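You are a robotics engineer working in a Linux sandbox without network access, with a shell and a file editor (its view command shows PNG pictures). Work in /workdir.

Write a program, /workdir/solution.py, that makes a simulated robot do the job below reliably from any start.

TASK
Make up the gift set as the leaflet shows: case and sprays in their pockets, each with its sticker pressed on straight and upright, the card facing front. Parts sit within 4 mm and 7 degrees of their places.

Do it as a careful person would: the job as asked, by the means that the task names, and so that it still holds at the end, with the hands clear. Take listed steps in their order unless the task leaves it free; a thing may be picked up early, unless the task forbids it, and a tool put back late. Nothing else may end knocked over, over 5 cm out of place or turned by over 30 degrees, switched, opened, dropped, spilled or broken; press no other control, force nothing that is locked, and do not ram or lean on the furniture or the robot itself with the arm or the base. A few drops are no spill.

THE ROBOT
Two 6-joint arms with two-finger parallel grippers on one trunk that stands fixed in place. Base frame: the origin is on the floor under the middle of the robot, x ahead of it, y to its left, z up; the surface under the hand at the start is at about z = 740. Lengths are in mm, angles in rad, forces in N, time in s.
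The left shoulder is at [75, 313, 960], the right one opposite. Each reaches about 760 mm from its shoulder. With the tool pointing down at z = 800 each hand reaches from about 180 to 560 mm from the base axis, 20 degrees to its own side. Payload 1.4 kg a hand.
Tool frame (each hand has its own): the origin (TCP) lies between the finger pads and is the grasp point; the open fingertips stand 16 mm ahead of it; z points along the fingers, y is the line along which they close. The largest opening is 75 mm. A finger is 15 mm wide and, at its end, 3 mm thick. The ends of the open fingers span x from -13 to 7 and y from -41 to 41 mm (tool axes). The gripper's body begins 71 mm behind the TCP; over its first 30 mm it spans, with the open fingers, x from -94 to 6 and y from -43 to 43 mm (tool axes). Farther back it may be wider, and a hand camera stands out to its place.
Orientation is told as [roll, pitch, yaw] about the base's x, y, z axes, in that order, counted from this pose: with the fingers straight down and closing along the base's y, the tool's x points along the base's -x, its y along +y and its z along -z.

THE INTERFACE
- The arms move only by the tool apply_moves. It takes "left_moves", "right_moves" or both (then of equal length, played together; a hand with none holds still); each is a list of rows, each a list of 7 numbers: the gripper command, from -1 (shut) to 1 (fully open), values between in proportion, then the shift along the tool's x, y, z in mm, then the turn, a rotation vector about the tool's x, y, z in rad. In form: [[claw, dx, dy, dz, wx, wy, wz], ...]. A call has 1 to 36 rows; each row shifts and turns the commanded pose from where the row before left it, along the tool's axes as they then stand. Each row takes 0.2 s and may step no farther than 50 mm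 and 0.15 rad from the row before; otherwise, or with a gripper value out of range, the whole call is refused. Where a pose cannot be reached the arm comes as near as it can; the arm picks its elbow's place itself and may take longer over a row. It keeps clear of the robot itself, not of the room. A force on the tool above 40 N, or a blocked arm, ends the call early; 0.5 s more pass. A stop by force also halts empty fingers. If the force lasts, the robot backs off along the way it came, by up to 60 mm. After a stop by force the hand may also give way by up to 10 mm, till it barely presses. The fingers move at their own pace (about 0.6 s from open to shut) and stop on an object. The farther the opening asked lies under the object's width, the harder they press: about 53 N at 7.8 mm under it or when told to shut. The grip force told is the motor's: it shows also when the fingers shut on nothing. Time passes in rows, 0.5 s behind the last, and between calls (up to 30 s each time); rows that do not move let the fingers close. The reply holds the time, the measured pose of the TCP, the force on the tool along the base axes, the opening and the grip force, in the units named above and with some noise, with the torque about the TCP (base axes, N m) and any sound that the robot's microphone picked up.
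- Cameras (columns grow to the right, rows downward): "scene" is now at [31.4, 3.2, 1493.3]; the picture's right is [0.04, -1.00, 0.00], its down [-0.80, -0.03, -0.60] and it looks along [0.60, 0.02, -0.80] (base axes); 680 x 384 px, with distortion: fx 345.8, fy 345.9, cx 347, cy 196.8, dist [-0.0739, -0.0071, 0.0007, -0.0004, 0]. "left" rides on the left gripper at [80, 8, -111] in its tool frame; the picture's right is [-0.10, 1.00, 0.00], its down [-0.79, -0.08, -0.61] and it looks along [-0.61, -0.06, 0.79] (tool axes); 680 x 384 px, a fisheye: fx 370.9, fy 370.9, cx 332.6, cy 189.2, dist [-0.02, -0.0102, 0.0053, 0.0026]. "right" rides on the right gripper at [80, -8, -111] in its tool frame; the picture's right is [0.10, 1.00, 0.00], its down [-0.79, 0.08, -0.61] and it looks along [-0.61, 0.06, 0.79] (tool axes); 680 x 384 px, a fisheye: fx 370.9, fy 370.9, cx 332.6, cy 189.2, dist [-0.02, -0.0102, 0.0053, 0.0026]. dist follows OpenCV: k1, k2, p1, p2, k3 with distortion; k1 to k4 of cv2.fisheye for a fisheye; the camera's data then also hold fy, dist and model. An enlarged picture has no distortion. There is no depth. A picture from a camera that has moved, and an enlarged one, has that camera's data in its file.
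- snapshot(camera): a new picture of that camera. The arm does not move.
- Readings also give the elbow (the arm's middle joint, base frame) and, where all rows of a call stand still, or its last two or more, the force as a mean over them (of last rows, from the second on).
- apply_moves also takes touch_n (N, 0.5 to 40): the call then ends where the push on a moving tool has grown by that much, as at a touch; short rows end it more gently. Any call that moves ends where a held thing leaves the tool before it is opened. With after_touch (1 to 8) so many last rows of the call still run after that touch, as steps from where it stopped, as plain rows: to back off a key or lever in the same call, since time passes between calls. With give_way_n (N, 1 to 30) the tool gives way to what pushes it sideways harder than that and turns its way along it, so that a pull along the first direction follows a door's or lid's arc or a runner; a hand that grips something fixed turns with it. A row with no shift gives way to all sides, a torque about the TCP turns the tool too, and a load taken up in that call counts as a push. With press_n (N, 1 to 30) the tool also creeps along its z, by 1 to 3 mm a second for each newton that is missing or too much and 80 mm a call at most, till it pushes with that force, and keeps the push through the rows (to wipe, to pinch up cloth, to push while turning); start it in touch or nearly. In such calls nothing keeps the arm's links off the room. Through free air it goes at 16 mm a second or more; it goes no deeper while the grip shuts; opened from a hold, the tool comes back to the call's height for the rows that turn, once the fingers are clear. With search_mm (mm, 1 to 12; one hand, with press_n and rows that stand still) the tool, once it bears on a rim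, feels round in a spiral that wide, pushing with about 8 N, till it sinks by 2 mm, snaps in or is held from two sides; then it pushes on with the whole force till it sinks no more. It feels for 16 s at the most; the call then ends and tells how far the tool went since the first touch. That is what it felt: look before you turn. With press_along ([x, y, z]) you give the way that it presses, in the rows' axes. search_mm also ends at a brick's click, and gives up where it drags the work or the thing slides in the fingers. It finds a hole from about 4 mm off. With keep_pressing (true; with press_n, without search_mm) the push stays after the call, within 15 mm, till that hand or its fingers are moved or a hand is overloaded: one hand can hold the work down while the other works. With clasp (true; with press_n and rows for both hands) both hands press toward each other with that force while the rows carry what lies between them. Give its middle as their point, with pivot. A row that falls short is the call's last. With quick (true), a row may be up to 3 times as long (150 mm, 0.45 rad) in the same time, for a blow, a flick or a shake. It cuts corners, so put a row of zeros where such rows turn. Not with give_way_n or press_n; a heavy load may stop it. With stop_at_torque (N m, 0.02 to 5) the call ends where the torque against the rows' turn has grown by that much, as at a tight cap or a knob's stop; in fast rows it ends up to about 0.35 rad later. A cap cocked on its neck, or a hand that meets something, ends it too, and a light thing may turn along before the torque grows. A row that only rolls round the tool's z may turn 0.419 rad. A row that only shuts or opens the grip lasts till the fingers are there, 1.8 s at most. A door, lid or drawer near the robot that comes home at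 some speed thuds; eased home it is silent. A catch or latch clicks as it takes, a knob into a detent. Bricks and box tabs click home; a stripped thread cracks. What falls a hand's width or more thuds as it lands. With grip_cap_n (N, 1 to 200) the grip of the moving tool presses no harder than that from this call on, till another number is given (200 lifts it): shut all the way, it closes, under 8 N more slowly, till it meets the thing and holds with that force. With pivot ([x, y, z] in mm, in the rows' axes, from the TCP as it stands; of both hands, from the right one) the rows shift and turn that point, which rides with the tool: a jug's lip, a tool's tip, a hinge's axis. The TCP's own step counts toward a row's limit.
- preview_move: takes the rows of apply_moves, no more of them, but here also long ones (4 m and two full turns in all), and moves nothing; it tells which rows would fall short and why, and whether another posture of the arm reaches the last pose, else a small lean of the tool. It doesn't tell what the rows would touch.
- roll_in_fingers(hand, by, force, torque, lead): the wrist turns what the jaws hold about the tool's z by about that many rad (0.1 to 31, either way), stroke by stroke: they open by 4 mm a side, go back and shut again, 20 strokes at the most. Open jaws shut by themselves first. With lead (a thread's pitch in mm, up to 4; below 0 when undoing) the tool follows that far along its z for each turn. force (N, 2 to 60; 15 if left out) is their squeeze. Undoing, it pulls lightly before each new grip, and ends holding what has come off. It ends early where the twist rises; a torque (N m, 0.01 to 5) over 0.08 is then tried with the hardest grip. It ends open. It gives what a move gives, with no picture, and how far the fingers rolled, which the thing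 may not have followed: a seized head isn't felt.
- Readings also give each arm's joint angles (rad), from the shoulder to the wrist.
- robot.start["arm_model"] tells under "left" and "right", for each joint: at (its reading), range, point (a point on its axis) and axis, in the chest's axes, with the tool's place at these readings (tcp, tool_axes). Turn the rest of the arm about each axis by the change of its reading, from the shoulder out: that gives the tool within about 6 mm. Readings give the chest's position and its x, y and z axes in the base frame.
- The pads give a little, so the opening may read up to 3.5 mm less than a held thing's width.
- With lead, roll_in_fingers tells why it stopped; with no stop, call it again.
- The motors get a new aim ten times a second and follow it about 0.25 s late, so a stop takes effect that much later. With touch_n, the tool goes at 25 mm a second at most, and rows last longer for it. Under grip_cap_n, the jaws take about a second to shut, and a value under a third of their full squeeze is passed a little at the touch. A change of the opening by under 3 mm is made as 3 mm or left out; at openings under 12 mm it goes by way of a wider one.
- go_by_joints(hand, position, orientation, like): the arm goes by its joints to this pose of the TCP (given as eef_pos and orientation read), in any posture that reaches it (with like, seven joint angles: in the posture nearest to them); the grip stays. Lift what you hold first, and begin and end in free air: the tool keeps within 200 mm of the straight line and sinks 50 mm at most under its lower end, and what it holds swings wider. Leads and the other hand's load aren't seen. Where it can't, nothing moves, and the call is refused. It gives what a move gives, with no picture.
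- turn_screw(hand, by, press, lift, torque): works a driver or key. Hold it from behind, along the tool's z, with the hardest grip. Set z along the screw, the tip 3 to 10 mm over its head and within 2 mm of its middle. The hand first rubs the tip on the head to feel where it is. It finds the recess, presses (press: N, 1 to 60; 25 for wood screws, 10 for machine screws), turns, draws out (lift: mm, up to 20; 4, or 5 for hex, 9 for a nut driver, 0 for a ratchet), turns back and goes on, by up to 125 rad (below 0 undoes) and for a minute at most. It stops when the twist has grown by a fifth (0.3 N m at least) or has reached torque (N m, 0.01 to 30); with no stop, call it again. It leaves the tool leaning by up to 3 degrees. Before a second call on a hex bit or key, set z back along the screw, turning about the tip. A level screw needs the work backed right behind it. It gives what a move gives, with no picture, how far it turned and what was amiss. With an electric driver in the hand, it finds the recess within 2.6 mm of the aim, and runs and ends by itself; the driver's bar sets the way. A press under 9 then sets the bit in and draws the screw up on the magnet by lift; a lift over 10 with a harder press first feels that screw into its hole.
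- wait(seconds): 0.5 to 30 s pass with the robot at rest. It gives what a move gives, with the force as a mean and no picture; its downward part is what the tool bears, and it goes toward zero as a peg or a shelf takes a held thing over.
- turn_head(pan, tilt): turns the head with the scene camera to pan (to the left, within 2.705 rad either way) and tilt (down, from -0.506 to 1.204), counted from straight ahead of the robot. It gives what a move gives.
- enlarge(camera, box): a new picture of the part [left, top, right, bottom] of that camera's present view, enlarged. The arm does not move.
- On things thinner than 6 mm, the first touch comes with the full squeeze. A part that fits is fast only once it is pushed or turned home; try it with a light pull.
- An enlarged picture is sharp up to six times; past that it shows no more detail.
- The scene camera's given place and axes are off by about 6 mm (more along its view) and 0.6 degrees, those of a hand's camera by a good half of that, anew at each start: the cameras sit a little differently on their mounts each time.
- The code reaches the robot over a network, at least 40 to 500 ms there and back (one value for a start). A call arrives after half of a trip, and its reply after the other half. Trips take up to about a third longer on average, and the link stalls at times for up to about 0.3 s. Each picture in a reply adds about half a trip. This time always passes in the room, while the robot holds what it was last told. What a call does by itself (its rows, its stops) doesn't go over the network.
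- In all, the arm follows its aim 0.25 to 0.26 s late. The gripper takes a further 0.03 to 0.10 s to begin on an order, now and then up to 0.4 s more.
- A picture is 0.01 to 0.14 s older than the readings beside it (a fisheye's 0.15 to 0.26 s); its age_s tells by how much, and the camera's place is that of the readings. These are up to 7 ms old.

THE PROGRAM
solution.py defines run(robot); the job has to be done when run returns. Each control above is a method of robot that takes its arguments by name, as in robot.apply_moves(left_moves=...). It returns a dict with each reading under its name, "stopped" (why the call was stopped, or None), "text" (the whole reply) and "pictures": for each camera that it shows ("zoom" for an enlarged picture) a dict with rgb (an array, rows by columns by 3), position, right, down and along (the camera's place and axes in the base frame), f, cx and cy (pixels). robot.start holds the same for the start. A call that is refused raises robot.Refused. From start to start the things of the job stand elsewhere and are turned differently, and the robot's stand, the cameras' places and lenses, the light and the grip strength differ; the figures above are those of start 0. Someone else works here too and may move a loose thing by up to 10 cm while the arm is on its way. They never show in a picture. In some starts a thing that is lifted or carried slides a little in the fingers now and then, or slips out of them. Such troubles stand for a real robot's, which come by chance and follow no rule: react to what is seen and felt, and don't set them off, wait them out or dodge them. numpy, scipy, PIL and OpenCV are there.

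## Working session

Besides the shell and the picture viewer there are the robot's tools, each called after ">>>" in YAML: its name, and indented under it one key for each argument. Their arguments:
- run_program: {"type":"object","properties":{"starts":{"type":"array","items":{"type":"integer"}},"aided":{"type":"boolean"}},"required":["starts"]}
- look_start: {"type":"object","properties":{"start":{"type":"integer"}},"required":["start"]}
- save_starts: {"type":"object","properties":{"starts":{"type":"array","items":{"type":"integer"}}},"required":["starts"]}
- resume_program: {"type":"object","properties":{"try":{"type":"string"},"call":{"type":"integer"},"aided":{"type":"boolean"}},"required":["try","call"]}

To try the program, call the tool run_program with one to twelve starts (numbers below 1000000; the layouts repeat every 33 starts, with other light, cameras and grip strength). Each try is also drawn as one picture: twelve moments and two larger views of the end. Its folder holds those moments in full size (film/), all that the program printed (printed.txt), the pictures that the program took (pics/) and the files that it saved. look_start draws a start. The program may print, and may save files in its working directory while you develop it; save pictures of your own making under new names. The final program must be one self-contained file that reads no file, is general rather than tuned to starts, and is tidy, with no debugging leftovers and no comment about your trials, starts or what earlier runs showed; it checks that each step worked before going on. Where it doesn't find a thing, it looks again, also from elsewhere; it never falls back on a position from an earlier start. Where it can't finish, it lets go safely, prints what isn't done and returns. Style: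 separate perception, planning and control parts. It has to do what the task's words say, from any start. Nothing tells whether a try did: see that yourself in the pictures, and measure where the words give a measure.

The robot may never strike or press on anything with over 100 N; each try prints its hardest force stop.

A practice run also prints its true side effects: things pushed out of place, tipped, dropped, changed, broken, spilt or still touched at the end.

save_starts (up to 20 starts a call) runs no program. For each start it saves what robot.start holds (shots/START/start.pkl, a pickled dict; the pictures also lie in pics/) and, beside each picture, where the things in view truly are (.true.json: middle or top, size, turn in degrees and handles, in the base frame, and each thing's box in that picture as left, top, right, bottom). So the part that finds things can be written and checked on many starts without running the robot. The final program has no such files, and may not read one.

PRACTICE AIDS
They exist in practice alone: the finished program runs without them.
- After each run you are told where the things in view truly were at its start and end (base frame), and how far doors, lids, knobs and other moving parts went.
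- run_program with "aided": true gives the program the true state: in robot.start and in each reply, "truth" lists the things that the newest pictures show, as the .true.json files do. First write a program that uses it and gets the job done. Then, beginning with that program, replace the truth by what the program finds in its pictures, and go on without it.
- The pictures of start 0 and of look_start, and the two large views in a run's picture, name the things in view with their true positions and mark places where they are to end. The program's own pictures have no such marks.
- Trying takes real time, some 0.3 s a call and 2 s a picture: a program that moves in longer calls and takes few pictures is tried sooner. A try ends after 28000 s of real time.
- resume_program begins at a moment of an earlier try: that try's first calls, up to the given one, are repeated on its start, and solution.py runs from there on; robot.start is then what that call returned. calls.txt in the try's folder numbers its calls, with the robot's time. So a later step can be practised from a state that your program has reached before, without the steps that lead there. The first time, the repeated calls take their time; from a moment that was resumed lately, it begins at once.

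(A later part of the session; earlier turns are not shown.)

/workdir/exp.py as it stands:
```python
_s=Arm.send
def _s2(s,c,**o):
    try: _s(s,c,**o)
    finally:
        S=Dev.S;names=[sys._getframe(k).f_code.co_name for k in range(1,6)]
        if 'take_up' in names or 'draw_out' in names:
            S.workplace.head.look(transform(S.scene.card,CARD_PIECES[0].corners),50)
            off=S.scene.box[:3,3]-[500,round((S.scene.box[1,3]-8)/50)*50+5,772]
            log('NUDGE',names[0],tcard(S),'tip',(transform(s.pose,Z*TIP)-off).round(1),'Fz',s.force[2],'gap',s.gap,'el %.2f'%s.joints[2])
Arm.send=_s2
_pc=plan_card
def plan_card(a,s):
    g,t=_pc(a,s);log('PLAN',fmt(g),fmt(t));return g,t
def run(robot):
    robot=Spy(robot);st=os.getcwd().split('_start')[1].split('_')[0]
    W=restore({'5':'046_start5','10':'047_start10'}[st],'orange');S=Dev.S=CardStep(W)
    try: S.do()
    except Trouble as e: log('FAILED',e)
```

```bash
cd /workdir; wc -l src/*.py dev.py exp.py; cat build.sh; cat src/00_head.py src/10_geometry.py src/20_models.py
```

```text
   10 src/00_head.py
   95 src/10_geometry.py
   51 src/20_models.py
  183 src/30_fit.py
  125 src/35_things.py
  128 src/40_cameras.py
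  222 src/45_scene.py
  293 src/50_arm.py
  183 src/60_plan.py
   68 src/62_plan_sticker.py
   39 src/64_plan_card.py
  267 src/70_job.py
  153 src/75_sticker.py
  108 src/78_card.py
  105 dev.py
   18 exp.py
 2048 total
cd /workdir; cat src/*.py dev.py exp.py > solution.py; python3 -m py_compile solution.py
"""Makes up the gift set: case and sprays into their pockets, stickers on, card into its slot."""

from collections import namedtuple
from functools import lru_cache, partial
from itertools import combinations

import cv2
import numpy as np
from scipy.spatial.transform import Rotation

# ---------------------------------------------------------------------------
# Geometry: poses are 4 x 4 matrices, twists are (shift in mm, turn in rad)
# ---------------------------------------------------------------------------

X, Y, Z = np.eye(3)
TOOL_DOWN = np.diag([-1.0, 1.0, -1.0])
norm = np.linalg.norm
rad = np.radians


def unit(vector):
    vector = np.asarray(vector, float)
    return vector / norm(vector)


def rotation(vector):
    return cv2.Rodrigues(np.asarray(vector, float))[0]


def rotation_vector(matrix):
    return Rotation.from_matrix(matrix).as_rotvec()


def make_pose(position=(0, 0, 0), axes=np.eye(3)):
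    pose = np.eye(4)
    pose[:3, :3], pose[:3, 3] = axes, position
    return pose


def flat_pose(position, yaw):
    return make_pose(position, rotation(Z * yaw))


def axes_from(z, y):
    """Axes with the given z and a y as near as possible to the given one."""
    z = unit(z)
    y = unit(y - z * np.dot(y, z))
    return np.column_stack([np.cross(y, z), y, z])


def inverse(pose):
    return make_pose(-pose[:3, :3].T @ pose[:3, 3], pose[:3, :3].T)


def transform(pose, points):
    return np.asarray(points, float) @ pose[:3, :3].T + pose[:3, 3]


def shifted(pose, shift):
    return make_pose(pose[:3, 3] + shift, pose[:3, :3])


def displaced(pose, twist):
    """The pose shifted, and turned about its own origin, in base axes."""
    return make_pose(pose[:3, 3] + twist[:3], rotation(twist[3:]) @ pose[:3, :3])


def difference(pose, reference):
    """The twist that takes the reference to the pose."""
    turn = rotation_vector(pose[:3, :3] @ reference[:3, :3].T)
    return np.concatenate([pose[:3, 3] - reference[:3, 3], turn])


def turn_about(axis, centre, point):
    """The twist at a point that a turn about an axis through a centre makes."""
    return np.concatenate([np.cross(axis, point - centre), axis])


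def yaw_of(pose):
    return np.arctan2(pose[1, 0], pose[0, 0])


def wrapped(angle):
    return (angle + np.pi) % (2 * np.pi) - np.pi


def ramp(value, low, high):
    return np.clip((value - low) / (high - low), 0.0, 1.0)


def rounded_rectangle(length, width, radius=0.0):
    """Outline points (x along the length, y along the width)."""
    arc = np.linspace(0, np.pi / 2, 6) if radius else np.array([np.pi / 4])
    points = []
    for quarter, signs in enumerate([(1, 1), (-1, 1), (-1, -1), (1, -1)]):
        angles = arc + quarter * np.pi / 2
        corner = np.array(signs) * [length / 2 - radius, width / 2 - radius]
        points.append(corner + radius * np.column_stack([np.cos(angles), np.sin(angles)]))
    return np.vstack(points)


def at_height(outline, z):
    return np.column_stack([outline, np.full(len(outline), float(z))])


# ---------------------------------------------------------------------------
# What is known beforehand: the shapes of the gripper and of the things (mm)
# ---------------------------------------------------------------------------

FULL_OPENING = 75.0
TIP = 16.0
# Cross sections of a finger in the tool frame: z, x from, x to, thickness.
FINGER = [(16.0, -4.7, 5.0, 1.4), (11.8, -10.3, 7.8, 1.6), (-14.8, -29.1, 7.9, 6.3),
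          (-50.3, -63.8, 8.6, 20.5), (-72.0, -94.0, 8.6, 23.0)]

TABLE_Z = 740.0
MAT_Z = 748.0
BOX_Z = 772.0
LINER_Z = 814.3

# The frame of the box: origin in the middle of its top, x to the back, y to the left.
BOX_SIZE = (158.0, 236.0)
POCKET_X = -12.0
SLOT_X = 63.0
SLOT_DEPTH = 19.0
MAT_MIDDLE, MAT_SIZE = (45.0, 0.0), (290.0, 780.0)

# The frame of the card: origin in the middle of its lower edge, x through it, z up.
CARD_WIDTH, CARD_HEIGHT = 160.0, 122.0
CARD_TOP = np.array([[0, -CARD_WIDTH / 2, CARD_HEIGHT], [0, CARD_WIDTH / 2, CARD_HEIGHT]])
BAR_FLOOR_Z, BAR_TOP_Z = 750.0, 766.0


def finger_sections(gap, side):
    return [np.array([[x, side * (gap / 2 + y), z] for x in (back, front) for y in (0, thickness)])
            for z, back, front, thickness in FINGER]


def gripper_bodies(gap):
    """The gripper as convex bodies in the tool frame."""
    bodies = [cuboid((-94, -41, -90), (9, 41, -66))]
    for side in (-1, 1):
        sections = finger_sections(gap, side)
        bodies += [np.vstack(sections[:3]), np.vstack(sections[2:])]
    return bodies




def cuboid(low, high):
    return np.array([[x, y, z] for x in (low[0], high[0]) for y in (low[1], high[1]) for z in (low[2], high[2])], float)


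def hand_bodies(gap):
    """The gripper with the wrist behind it and the camera on its stick."""
    return gripper_bodies(gap) + [cuboid((-65, -38, -215), (30, 38, -90)), cuboid((30, -18, -135), (102, 18, -98))]
```

```bash
cd /workdir; cat src/70_job.py
```

```text
# ---------------------------------------------------------------------------
# Control: the two hands at work
# ---------------------------------------------------------------------------

def attempt(action, recovery, tries):
    """Does something, and after a trouble recovers and does it again."""
    for left in reversed(range(tries)):
        try:
            return action()
        except Trouble:
            if not left:
                raise
            recovery()


class Workplace:
    """The arms, the cameras and the scene, with the moves that all steps use."""

    def __init__(self, robot):
        self.left, self.right = Arm(robot, "left"), Arm(robot, "right")
        self.cameras = {arm: HandCamera(robot, arm) for arm in (self.left, self.right)}
        self.head = HeadCamera(robot)
        self.scene = Scene(self.head)

    def prepare(self):
        """Clears the view, finds the things and calibrates both hands on the box."""
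        for arm, camera in self.cameras.items():
            arm.go_by_joints(arm.chain.solve(rest_pose(arm)))
            arm.grip(FULL_OPENING)
            if not camera.find_mount():
                arm.swing(shifted(rest_pose(arm), [60, -60 * arm.sign, -30]))
                camera.find_mount()
        self.find_box()
        for part in PARTS:
            self.scene.search_part(part, self.head)
        for sticker in STICKERS:
            self.scene.search_sticker(sticker, self.head)
        self.scene.search_card(self.head)
        for arm in self.cameras:
            self.calibrate(arm)
            self.rest(arm)

    def find_box(self):
        for pan, tilt in [(0.0, 0.95), (0.3, 0.85), (-0.3, 0.85), (0.0, 1.1)]:
            self.head.turn(pan, tilt)
            if self.scene.find_box():
                return
        raise Trouble("the gift box was not found")

    def calibrate(self, arm):
        sightings = 0
        for x, y, z, yaw, pitch in [(-100, 55, 128, -20, 5), (-60, 35, 98, 0, 25), (-90, 0, 130, 25, 15), (-80, 60, 140, -50, 20)]:
            self.travel(arm, self.scene.box @ hand_pose([x, y * arm.sign, z], yaw * arm.sign, pitch))
            sightings += self.sight_box(arm)
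            if sightings == 3:
                break
        if not sightings:
            raise Trouble(f"the {arm.side} hand's camera does not see the gift box")

    def sight_box(self, arm):
        return self.scene.sight_box(self.cameras[arm], self.look(self.cameras[arm], self.scene.box_outline(), 10))

    def watch_from_side(self):
        """Places the right hand so that its camera sees what the left one does over the box."""
        if self.right.miss(watching_pose(self.scene), (15, 15, 15)) > 5:
            self.travel(self.right, watching_pose(self.scene))
            self.right.grip(FULL_OPENING)
            self.sight_box(self.right)
            self.sight_box(self.right)

    def look(self, camera, points, margin=15.0):
        """A picture in which the hands and the parts that are in the way are marked."""
        view = camera.look(points, margin)
        self.scene.hide_nearer(view, np.mean(points, 0))
        for arm in self.cameras:
            if self.cameras[arm] is not camera:
                for body in hand_bodies(arm.gap):
                    view.hide(transform(arm.pose, body))
        return view

    def side_view(self, points, margin=15.0):
        return self.look(self.cameras[self.right], points, margin)

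    def survey(self):
        """Clears the head's view and sets its camera right by the box."""
        for arm in self.cameras:
            self.rest(arm)
        if not self.scene.align_head():
            self.find_box()

    def other(self, arm):
        return self.right if arm is self.left else self.left

    def travel(self, arm, goal, but=None, load=np.empty((0, 3)), speed=25.0):
        """Swings an arm to a pose on a clear way."""
        obstacles = Obstacles(self.scene, but).with_hand(self.other(arm).pose, self.other(arm).gap)
        for pose in plan_route(arm, goal, obstacles, load):
            arm.swing(pose, speed)

    def rest(self, arm):
        if norm(arm.pose[:3, 3] - rest_pose(arm)[:3, 3]) > 30:
            self.travel(arm, rest_pose(arm))

    def back_off(self, arm, distance=45.0):
        """Draws a hand back along its fingers."""
        arm.move(arm.pose @ make_pose([0, 0, -distance]))

    def draw_back(self):
        """Draws both hands away from the work."""
        for arm in (self.right, self.left):
            if norm(arm.pose[:3, 3] - rest_pose(arm)[:3, 3]) > 30:
                self.back_off(arm, 30)

    def search(self, search, what, viewpoints):
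        """Runs a search with the head's camera, and then with a hand's from several places."""
        for arm in self.cameras:
            self.rest(arm)
        if search(self.head):
            return
        for x, y in viewpoints:
            arm = self.left if y >= 0 else self.right
            middle = transform(self.scene.box, [x, y, 0])
            self.rest(self.other(arm))
            self.travel(arm, hand_pose([min(middle[0] - 40, 450), middle[1], 930], 0, 15))
            if search(self.cameras[arm], middle + cuboid((-130, -130, 0), (130, 130, 0))):
                return
        raise Trouble(f"the {what} was not found")


class PartStep:
    """Puts a part into its pocket with the left hand."""

    def __init__(self, workplace, part):
        self.workplace, self.part = workplace, part
        self.scene, self.arm = workplace.scene, workplace.left
        self.camera = workplace.cameras[self.arm]
        self.held = self.origin = None

    @property
    def place(self):
        return self.scene.places[self.part.name]

    def do(self):
        trouble = Trouble(f"the {self.part.name} does not go into its pocket")
        for _ in range(8):
            if self.part.name not in self.scene.places:
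                self.workplace.search(partial(self.scene.search_part, self.part), self.part.name,
                                      [(0, 280), (0, 0), (0, 420), (-150, 200)])
            if self.scene.is_seated(self.part):
                return
            try:
                self.workplace.watch_from_side()
                transfer = self.approach()
                self.pick(transfer)
                self.put(transfer.goal)
                self.check(transfer)
            except Trouble as error:
                trouble = error
                self.recover()
        if not self.scene.is_seated(self.part):
            raise trouble

    def refit(self):
        """Looks at the lying part again. Returns whether it is where it was thought to be."""
        before = self.place
        views = [self.camera.look(self.scene.outline(self.part), 12)]
        if self.scene.over_box(before):
            views.append(self.workplace.side_view(self.scene.outline(self.part)))
        if not self.scene.accept(self.part, self.scene.fit_part(self.part, views, before)):
            area = before[:3, 3] + cuboid((-150, -150, 0), (150, 150, 0))
            if not self.scene.search_part(self.part, self.camera, area):
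                raise Trouble(f"the {self.part.name} is no longer where it was")
        twist = difference(self.place, before)
        return norm(twist[:3]) < 12 and norm(twist[3:]) < rad(8)

    def approach(self):
        """Brings the open fingers around the part, following it if it is moved. Returns the plan."""
        for _ in range(4):
            transfer = plan_transfer(self.arm, self.scene, self.part)
            self.workplace.travel(self.arm, self.place @ transfer.grasp @ HOVER)
            self.arm.grip(transfer.opening)
            if not self.refit():
                continue
            self.arm.move(self.place @ transfer.grasp @ CLOSE_BY)
            if self.refit():
                self.arm.move(self.place @ transfer.grasp, 8.0)
                if self.arm.settle(self.place @ transfer.grasp, (2.5, 2.0, 1.5), 4) or \
                        self.arm.miss(self.place @ transfer.grasp, (4.0, 3.0, 3.0)) < 1.5:
                    return transfer
            self.workplace.back_off(self.arm)
        raise Trouble(f"the fingers do not get around the {self.part.name}")

    def is_gripped(self):
        return abs(self.arm.gap - self.part.size[1] + 1) < 4

    def pick(self, transfer):
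        self.arm.grip(0)
        if not self.is_gripped():
            raise Trouble(f"the fingers missed the {self.part.name}")
        self.origin = self.arm.pose
        self.held = inverse(transfer.grasp)
        self.held[[0, 2], 3] = (inverse(self.arm.pose) @ self.place)[[0, 2], 3]
        del self.scene.places[self.part.name]
        self.arm.move(shifted(self.arm.pose, [0, 0, 40]), 8.0)
        self.look_at_load()

    def look_at_load(self, with_box=False):
        """Finds how the part sits in the fingers now, and, over the box, how the hand stands."""
        outline = self.scene.outline(self.part, self.arm.pose @ self.held)
        views = [self.camera.look(outline, 45 if with_box else 15)]
        if with_box:
            self.scene.sight_box(self.camera, views[0], outline)
            views.append(self.workplace.side_view(outline))
        for shift, turn in [(3.0, 4.0), (10.0, 15.0)]:
            freedom = freedom_of((shift, 0.7, shift), (0.7, turn, 0.7), self.arm.pose[:3, :3])
            fit = fit_outline(views, self.part.pieces, self.arm.pose @ self.held, freedom)
            if trusted(fit, 0.5) and self.is_gripped():
                self.held = inverse(self.arm.pose) @ fit.pose
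                return
        raise Trouble(f"the {self.part.name} is not seen in the fingers")

    def tool_for(self, goal, height):
        return shifted(goal, [0, 0, height]) @ inverse(self.held)

    def put(self, goal):
        """Sets the part down, and lets go once it is all the way down."""
        in_box = self.scene.ground(goal[:3, 3]) == BOX_Z
        rim = self.part.depth if in_box else 0.0
        load = transform(self.held, part_points(self.part))
        self.workplace.travel(self.arm, self.tool_for(goal, rim + 28), self.part, load, 18.0)
        for _ in range(4):
            self.look_at_load(in_box)
            self.arm.move(self.tool_for(goal, rim + 8), 8.0)
            self.look_at_load(in_box)
            if in_box:
                self.arm.move(self.tool_for(goal, rim + 4), 5.0)
                self.arm.settle(self.tool_for(goal, rim + 4), (1.0, 1.0, 3.0))
            self.arm.move(self.tool_for(goal, -4), 4.0)
            if self.arm.pose[2, 3] - self.tool_for(goal, 0)[2, 3] < 3.5:
                self.scene.places[self.part.name] = goal
                self.let_go()
                return
            self.arm.move(self.tool_for(goal, rim + 20), 8.0)
        raise Trouble(f"the {self.part.name} does not go down")

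    def let_go(self):
        self.arm.grip(self.part.size[1] + 12)
        self.held = None
        self.workplace.back_off(self.arm, 30)

    def check(self, transfer):
        """Looks at the part where it was put."""
        self.arm.move(transfer.goal @ transfer.grasp @ HOVER)
        self.arm.grip(FULL_OPENING)
        if self.scene.is_seated(self.part):
            self.workplace.sight_box(self.arm)
        self.refit()

    def recover(self):
        """Takes a part that is still held back to where it came from, and frees the hand."""
        if self.held is not None and self.is_gripped():
            load = transform(self.held, part_points(self.part))
            self.arm.move(shifted(self.arm.pose, [0, 0, 20]))
            self.workplace.travel(self.arm, shifted(self.origin, [0, 0, 40]), self.part, load, 18.0)
            self.arm.move(self.origin, 5.0)
        self.let_go()
        self.scene.places.pop(self.part.name, None)
```

```bash
cd /workdir; cat src/30_fit.py src/35_things.py src/40_cameras.py
```

```text
# ---------------------------------------------------------------------------
# Perception: pictures, and fitting a known outline to them
# ---------------------------------------------------------------------------

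class View:
    """An enlarged (undistorted) picture with the pose of its camera."""

    def __init__(self, picture, pose, gains=None):
        self.rgb = cv2.GaussianBlur(np.asarray(picture["rgb"], np.float32), (0, 0), 0.7)
        if gains is not None:
            self.rgb *= np.float32(gains)
        self.f = float(picture["f"])
        self.centre = np.array([picture["cx"], picture["cy"]], float)
        self.pose = pose
        self.hidden = []

    @property
    def eye(self):
        return self.pose[:3, 3]

    def project(self, points):
        local = (np.asarray(points, float) - self.eye) @ self.pose[:3, :3]
        return local[..., :2] / np.maximum(local[..., 2:], 1.0) * self.f + self.centre

    def grain(self, points):
        """The pixels that a step of the search for edges takes: one, or more where things are near."""
        return max(1.0, 0.28 * self.f / norm(points.mean(0) - self.eye))

    def on_level(self, pixels, z):
        """Where the rays through these pixels meet the height z."""
        flat = (np.asarray(pixels, float) - self.centre) / self.f
        rays = np.concatenate([flat, np.ones_like(flat[..., :1])], -1) @ self.pose[:3, :3].T
        return self.eye + rays * (z - self.eye[2]) / rays[..., 2:]

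    def colours(self, pixels):
        pixels = np.asarray(pixels, np.float32)
        grid = pixels if pixels.ndim == 3 else pixels[None]
        found = cv2.remap(self.rgb, grid, None, cv2.INTER_LINEAR, borderMode=cv2.BORDER_REPLICATE)
        return found.reshape(pixels.shape[:-1] + (3,))

    def shows(self, pixels, margin=2):
        """Which pixels lie in the picture and outside all that is known to be in the way."""
        size = np.array(self.rgb.shape[1::-1])
        seen = np.all((pixels >= margin) & (pixels < size - margin), -1)
        for outline in self.hidden:
            seen &= ~within(outline, pixels, 2.0)
        return seen

    def hide(self, points):
        """Marks the convex body with these corners as being in the way."""
        pixels = self.project(points)
        self.hidden.append(pixels[hull_order(pixels)])


def hull_order(pixels):
    return cv2.convexHull(pixels.astype(np.float32), returnPoints=False).ravel()


def outward_normals(polygon):
    along = np.roll(polygon, -1, 0) - polygon
    return np.column_stack([along[:, 1], -along[:, 0]]) / (norm(along, axis=1)[:, None] + 1e-9)


def within(polygon, pixels, margin=0.0):
    normals = outward_normals(polygon)
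    return np.all(pixels @ normals.T - np.sum(polygon * normals, 1) < margin, -1)


Piece = namedtuple("Piece", "corners test solid", defaults=(False,))
Piece.__doc__ = """A convex part of a thing, with a test of the colours on both sides of its outline.
A solid piece hides the outlines of the other pieces."""

Fit = namedtuple("Fit", "pose support seen covariance")
Fit.__doc__ = """A fitted pose, the share of the seen outline that lies on edges, and the share seen."""


def outline_samples(view, pieces, pose, spacing):
    """Points on each piece's outline as seen from the view, with their normals in the picture."""
    shapes = []
    for piece in pieces:
        corners = transform(pose, piece.corners)
        pixels = view.project(corners)
        order = hull_order(pixels)
        shapes.append((corners[order], pixels[order]))
    samples = []
    for index, (corners, polygon) in enumerate(shapes):
        sides = np.roll(corners, -1, 0) - corners
        lengths = norm(sides, axis=1) + 1e-9
        ends = np.cumsum(lengths)
        places = np.arange(spacing / 2, ends[-1], spacing)
        side = np.searchsorted(ends, places)
        points = corners[side] + sides[side] * (1 - (ends[side] - places) / lengths[side])[:, None]
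        pixels = view.project(points)
        free = np.ones(len(points), bool)
        for other, piece in enumerate(pieces):
            if piece.solid and other != index:
                free &= ~within(shapes[other][1], pixels, 1.0)
        samples.append((points[free], outward_normals(polygon)[side][free]))
    return samples


def edge_candidates(view, pixels, normals, reach, test, count=4):
    """For each pixel the best edges along its normal: their offsets and strengths."""
    steps = np.arange(-reach - 2, reach + 3, dtype=float)
    lines = pixels[:, None] + steps[None, :, None] * normals[:, None]
    colours = view.colours(lines)
    slope = norm(colours[:, 2:] - colours[:, :-2], axis=2)
    before, here, after = slope[:, :-2], slope[:, 1:-1], slope[:, 2:]
    contrast = here / (colours[:, 2:-2].sum(2) + 60.0)
    strength = contrast ** 2 / (contrast ** 2 + 0.02 ** 2) * test(colours[:, :-4], colours[:, 4:])
    strength *= (here >= before) & (here > after) & view.shows(lines[:, 2:-2])
    offsets = steps[2:-2] + 0.5 * (before - after) / np.minimum(before - 2 * here + after, -1e-6)
    best = np.argsort(-strength, axis=1)[:, :count]
    return np.take_along_axis(offsets, best, 1).clip(-2 * reach, 2 * reach), np.take_along_axis(strength, best, 1)


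def pixel_jacobian(view, points, normals, origin):
    """How far each point moves along its normal, in pixels, for a twist about the origin."""
    axes = view.pose[:3, :3]
    local = (points - view.eye) @ axes
    depth = np.maximum(local[:, 2:], 1.0)
    pull = np.column_stack([normals, -np.sum(normals * local[:, :2] / depth, 1)]) * view.f / depth @ axes.T
    return np.hstack([pull, np.cross(points - origin, pull)])


def match_edges(jacobian, offsets, strengths, state, starts, widths):
    """Slides an outline onto edge candidates from several starts, and keeps the best result.

    `state` is the present deviation from the expected pose in standard deviations;
    the starts and the result are steps from there."""
    steps = starts.copy()
    weight = min(1.0, 60.0 / len(offsets))
    for width in widths:
        misses = offsets[None] - (steps @ jacobian.T)[:, :, None]
        likeness = strengths[None] * np.exp(-0.5 * (misses / width) ** 2)
        shares = likeness / (likeness.sum(2, keepdims=True) + 0.15)
        scale = weight / (0.6 * width) ** 2
        information = np.einsum("hn,ni,nj->hij", shares.sum(2) * scale, jacobian, jacobian, optimize=True)
        information += np.eye(len(state))
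        pull = ((shares * offsets[None]).sum(2) * scale) @ jacobian - state
        steps = np.linalg.solve(information, pull[..., None])[..., 0]
    misses = offsets[None] - (steps @ jacobian.T)[:, :, None]
    hits = (strengths[None] * np.exp(-0.5 * (misses / widths[-1]) ** 2)).max(2)
    best = np.argmax(2.0 * weight * hits.sum(1) - 0.5 * ((steps + state) ** 2).sum(1))
    return steps[best], hits[best], information[best]


def fit_outline(views, pieces, pose, freedom, spacing=2.0, floor=-np.inf):
    """Fits a thing's pose to pictures. The rows of `freedom` are the twists, one
    standard deviation each, by which it may differ from the expected pose.
    What lies below the height `floor` is taken as hidden."""
    freedom = np.asarray(freedom, float)
    expected, state = pose, np.zeros(len(freedom))
    random = np.random.default_rng(0)
    for stage, (limit, tries) in enumerate([(150, 48), (14, 12), (5, 1), (4, 1)]):
        found, total = [], 0
        for view in views:
            for piece, (points, normals) in zip(pieces, outline_samples(view, pieces, pose, spacing)):
                seen = view.shows(view.project(points)) & (points[:, 2] > floor)
                total += len(points)
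                if seen.any():
                    points, normals = points[seen], normals[seen]
                    normals = normals * view.grain(points)
                    moves = pixel_jacobian(view, points, normals, pose[:3, 3]) @ freedom.T
                    found.append((view, piece, points, normals, moves / view.grain(points) ** 2))
        if sum(len(entry[2]) for entry in found) < 12:
            return Fit(expected, 0.0, 0.0, freedom.T @ freedom)
        jacobian = np.vstack([entry[4] for entry in found])
        spread = np.percentile(norm(jacobian, axis=1), 80)
        reach = int(np.clip(3 * spread, 4, limit))
        candidates = [edge_candidates(view, view.project(points), normals, reach, piece.test, 6 if reach > 20 else 3)
                      for view, piece, points, normals, _ in found]
        offsets, strengths = (np.vstack(part) for part in zip(*candidates))
        starts = random.normal(size=(tries, len(state))) * min(1.2, reach / (2.5 * spread))
        starts[0] = 0
        widths = np.geomspace(max(reach / 5, 1.2), 1.0 if stage else max(1.2, reach / 30), 8)
        step, hits, information = match_edges(jacobian, offsets, strengths, state, starts, widths)
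        state = state + step
        pose = displaced(expected, state @ freedom)
    covariance = freedom.T @ np.linalg.solve(information, freedom)
    return Fit(pose, float(np.mean(hits > 0.25)), len(hits) / total, covariance)


# ---------------------------------------------------------------------------
# Perception: how the things look (colours are balanced on the box's white top)
# ---------------------------------------------------------------------------

def redness(colours):
    return np.log((colours[..., 0] + 10) / (colours[..., 1] + 10))


def blueness(colours):
    return np.log((colours[..., 2] + 10) / (colours[..., 1] + 10))


def coolness(colours):
    return blueness(colours) - redness(colours)


def brightness(colours):
    return np.log(colours.mean(-1) + 10)


def yellow(colours):
    return ramp(-blueness(colours), 0.4, 0.6) * ramp(redness(colours), 0.4, 0.33) * ramp(redness(colours), -0.05, 0.05)


def pink(colours):
    return ramp(redness(colours), 0.06, 0.36) * ramp(blueness(colours), -0.08, 0.0)


def blue(colours):
    return ramp(coolness(colours), 0.2, 0.5) * ramp(redness(colours), -0.06, -0.12)


def green(colours):
    return ramp(-redness(colours), 0.15, 0.35) * ramp(-blueness(colours), 0.0, 0.1)


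def orange(colours):
    return ramp(redness(colours), 0.25, 0.37) * ramp(-blueness(colours), 0.3, 0.5)


def navy(colours):
    return ramp(blueness(colours), 0.11, 0.2) * ramp(redness(colours), -0.1, -0.05) * ramp(redness(colours), 0.2, 0.1)


def edge_of(colour, step=0.3):
    """A test for edges with more of a colour inside than outside."""
    return lambda inside, outside: ramp(colour(inside) - colour(outside), step / 4, step)


def box_rim(inside, outside):
    return (ramp(inside[..., 2] / (outside[..., 2] + 5), 1.25, 1.6) * ramp(coolness(inside), -0.5, -0.35)
            * (0.55 + 0.45 * ramp(coolness(inside) - coolness(outside), 0.05, 0.2)))


def box_slot(inside, outside):
    return 0.5 * ramp(outside[..., 2] / (inside[..., 2] + 5), 1.0, 1.15) * ramp(coolness(inside), -0.45, -0.3)


def clear_plastic(inside, outside):
    lighter = ramp(brightness(inside) - brightness(outside), 0.02, 0.15)
    cooler = ramp(coolness(inside) - coolness(outside), 0.005, 0.045) * ramp(coolness(inside), 0.0, 0.03)
    return np.maximum(lighter, 0.8 * cooler)


def tinted_plastic(colour):
    return lambda inside, outside: np.maximum(edge_of(colour, 0.12)(inside, outside), 0.7 * clear_plastic(inside, outside))


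def slab(length, width, radius, layers):
    """Corners of a rounded body; each layer is a height and how far it is drawn in."""
    return np.vstack([at_height(rounded_rectangle(length - 2 * inset, width - 2 * inset, radius - inset), z)
                      for z, inset in layers])


def along_x(points):
    return points[:, [2, 0, 1]]


def rod(diameter, begin, end):
    return along_x(slab(diameter, diameter, diameter / 2, [(begin, 0), (end, 0)]))


def spray_pieces(colour):
    body = np.vstack([slab(33.8, 33.8, 8.6, [(-50.2, 1.3), (-49.8, 0.4), (-49, 0), (8.1, 0)]), slab(22.8, 22.8, 11.4, [(15.9, 0)])])
    cap = slab(21, 21, 10.5, [(28.8, 0), (49.7, 0), (51, 1.3)])
    return [Piece(along_x(body), clear_plastic, True), Piece(rod(24.1, 15, 28.8), edge_of(colour), True),
            Piece(along_x(cap), tinted_plastic(colour), True)]


def darker_than_white(inside, outside):
    return ramp(brightness(outside) - brightness(inside), 0.1, 0.4) * ramp(blueness(inside), -0.05, 0.05)


BOX_PIECES = [Piece(at_height(rounded_rectangle(154, 232), 0), box_rim),
              Piece(at_height(rounded_rectangle(4, 163) + [62.5, 0], -1), box_slot)]
CASE_PIECES = [Piece(slab(112.2, 56, 8.2, [(-11.7, 2.2), (-9.5, 0), (10.4, 0), (11.7, 1.2)]), edge_of(yellow))]
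CARD_PIECES = [Piece(cuboid((-0.5, -CARD_WIDTH / 2, 0), (0.5, CARD_WIDTH / 2, CARD_HEIGHT)), edge_of(yellow))]


def sticker_pieces(length, width, test):
    """The printed field inside a sticker's white border."""
    return [Piece(at_height(rounded_rectangle(length - 2.4, width - 2.4, 3), 0), test)]


Part = namedtuple("Part", "name colour pieces size balance pocket depth extras")
Part.__doc__ = """A part with its size, the x of its centre of weight, the y and depth of its pocket
and the corners of what sticks out of it. Its frame has the origin in its middle and x along it."""

Sticker = namedtuple("Sticker", "name colour pieces size part middle")
Sticker.__doc__ = """A sticker, the part it goes on and the x of its middle there."""

KEY_RING = [((14, -33, -3), (38, -10, 3))]
CASE = Part("yellow case", yellow, CASE_PIECES, (112.0, 56.0, 22.0), 0.0, 0.0, 9.0, [])
BLUE_SPRAY = Part("blue spray", blue, spray_pieces(blue), (102.0, 34.0, 34.0), -15.0, -82.0, 12.0, KEY_RING)
PINK_SPRAY = Part("pink spray", pink, spray_pieces(pink), (102.0, 34.0, 34.0), -15.0, 82.0, 12.0, KEY_RING)
PARTS = [CASE, BLUE_SPRAY, PINK_SPRAY]
STICKERS = [Sticker("green sticker", green, sticker_pieces(46, 24, edge_of(green)), (46.0, 24.0), PINK_SPRAY, -21.0),
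            Sticker("navy sticker", navy, sticker_pieces(72, 42, darker_than_white), (72.0, 42.0), CASE, 0.0),
            Sticker("orange sticker", orange, sticker_pieces(46, 24, edge_of(orange)), (46.0, 24.0), BLUE_SPRAY, -21.0)]


def part_blocks(part):
    """The room that a part takes, as pairs of opposite corners."""
    half = np.array(part.size) / 2
    return [(-half, half), *part.extras]
# ---------------------------------------------------------------------------
# Perception: the cameras
# ---------------------------------------------------------------------------

def picture_pose(picture):
    axes = np.column_stack([picture["right"], picture["down"], picture["along"]])
    return make_pose(picture["position"], Rotation.from_matrix(axes).as_matrix())


class Lens:
    """Tells which part of a camera's picture to enlarge."""

    def __init__(self, picture):
        self.size = np.array(np.shape(picture["rgb"])[1::-1])
        self.focal = np.array([picture["f"], picture.get("fy", picture["f"])])
        self.centre = np.array([picture["cx"], picture["cy"]])
        self.bend = picture.get("dist", [0, 0])[:2]
        self.fisheye = picture.get("model") == "fisheye"

    def pixels(self, slopes):
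        slope = norm(slopes, axis=-1, keepdims=True) + 1e-9
        radius = np.arctan(slope) if self.fisheye else np.minimum(slope, 1.4)
        radius = radius * (1 + self.bend[0] * radius ** 2 + self.bend[1] * radius ** 4)
        return slopes / slope * radius * self.focal + self.centre

    def window(self, camera, points, margin):
        """A box whose enlargement shows the points with a margin (mm) around them."""
        local = transform(inverse(camera), points)
        depth = np.maximum(local[:, 2:], 30.0)
        low = np.clip(((local[:, :2] - margin) / depth).min(0), -1.15, 1.0)
        high = np.clip(((local[:, :2] + margin) / depth).max(0), low + 0.12, 1.15)
        if self.fisheye:
            middle, half = (low + high) / 2, (high - low).max() / 2
            middle[1] = np.clip(middle[1], -0.45, 0.45)
            half = np.array([half, min(half, 0.52 - abs(middle[1]))])
            low, high = middle - half, middle + half
        low, high = self.pixels(np.array([low, high]))
        low = np.clip(low, 0, self.size - 20)
        return [int(value) for value in (*low, *np.clip(high, low + 12, self.size))]


def darker_inside(inside, outside):
    return ramp(outside.sum(-1) / (inside.sum(-1) + 10), 1.15, 1.5)


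class Camera:
    """What all cameras share: a colour balance, taken from the white top of the box."""

    WHITE_SPOTS = np.array([[x, y, 0] for x in range(-64, 56, 4) for y in (-107, -47, 47, 107)], float)
    gains = None

    def balance(self, view, box):
        pixels = view.project(transform(box, self.WHITE_SPOTS))
        if self.gains is None and view.shows(pixels).sum() > 20:
            white = np.median(view.colours(pixels[view.shows(pixels)]), 0)
            self.gains = white.mean() / white


class HandCamera(Camera):
    """The camera on a hand. Its pictures are placed by the hand's calibrated pose."""

    def __init__(self, robot, arm):
        self.robot, self.arm = robot, arm
        picture = robot.start["pictures"][arm.side]
        self.lens = Lens(picture)
        self.given_mount = self.mount = inverse(arm.read_pose) @ picture_pose(picture)

    @property
    def pose(self):
        return self.arm.pose @ self.mount

    def look(self, points, margin=15.0):
        """A picture of these points, taken with the arm at rest."""
        for _ in range(3):
            before = self.arm.read_pose[:3, 3]
            box = self.lens.window(self.pose, points, margin)
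            picture = self.robot.enlarge(camera=self.arm.side, box=box)["pictures"]["zoom"]
            self.arm.note_pose(picture_pose(picture) @ inverse(self.given_mount))
            if norm(self.arm.read_pose[:3, 3] - before) < 1.0:
                break
        view = View(picture, self.pose, self.gains)
        for body in gripper_bodies(self.arm.gap):
            view.hide(transform(self.arm.pose, body))
        return view

    def find_mount(self):
        """Finds how the camera sits on the hand, from the outline of the open fingers."""
        fingers = [finger_sections(self.arm.gap, side) for side in (-1, 1)]
        view = self.look(transform(self.arm.pose, np.vstack([finger[0] for finger in fingers])), 35.0)
        view.pose, view.hidden = self.mount, []
        view.hide(cuboid((-90, -90, -35), (12, 90, -35)))
        pieces = [Piece(np.vstack(part), darker_inside, True) for finger in fingers for part in (finger[:3], finger[2:4])]
        freedom = [np.concatenate([axis * 4.0, [0, 0, 0]]) for axis in (X, Y, Z)]
        freedom += [turn_about(axis * 0.004, view.eye, np.zeros(3)) for axis in (X, Y, Z)]
        fit = fit_outline([view], pieces, np.eye(4), freedom, 1.0)
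        if fit.support > 0.5:
            self.mount = inverse(fit.pose) @ self.mount
        return fit.support > 0.5

    def fit_landmark(self, view, pieces, pose, least_support=0.6):
        """Corrects the arm's calibration by a thing whose pose is known. Returns whether it could."""
        arm, origin = self.arm, pose[:3, 3]
        fit = fit_outline([view], pieces, pose, np.linalg.cholesky(arm.calibration.doubt(arm.joints, origin)).T * 1.3)
        if fit.support < least_support or fit.seen < 0.2:
            return False
        arm.calibration.correct(arm.joints, origin, -difference(fit.pose, pose), fit.covariance)
        view.pose = self.pose
        return True


class HeadCamera(Camera):
    """The camera on the head."""

    def __init__(self, robot):
        self.robot = robot
        self.lens = Lens(robot.start["pictures"]["scene"])
        self.pose = picture_pose(robot.start["pictures"]["scene"])

    def turn(self, pan, tilt):
        self.robot.turn_head(pan=pan, tilt=tilt)
        self.robot.wait(seconds=0.5)
        self.pose = picture_pose(self.robot.snapshot(camera="scene")["pictures"]["scene"])

    def look(self, points, margin=15.0):
        reply = self.robot.enlarge(camera="scene", box=self.lens.window(self.pose, points, margin))
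        return View(reply["pictures"]["zoom"], self.pose, self.gains)
```

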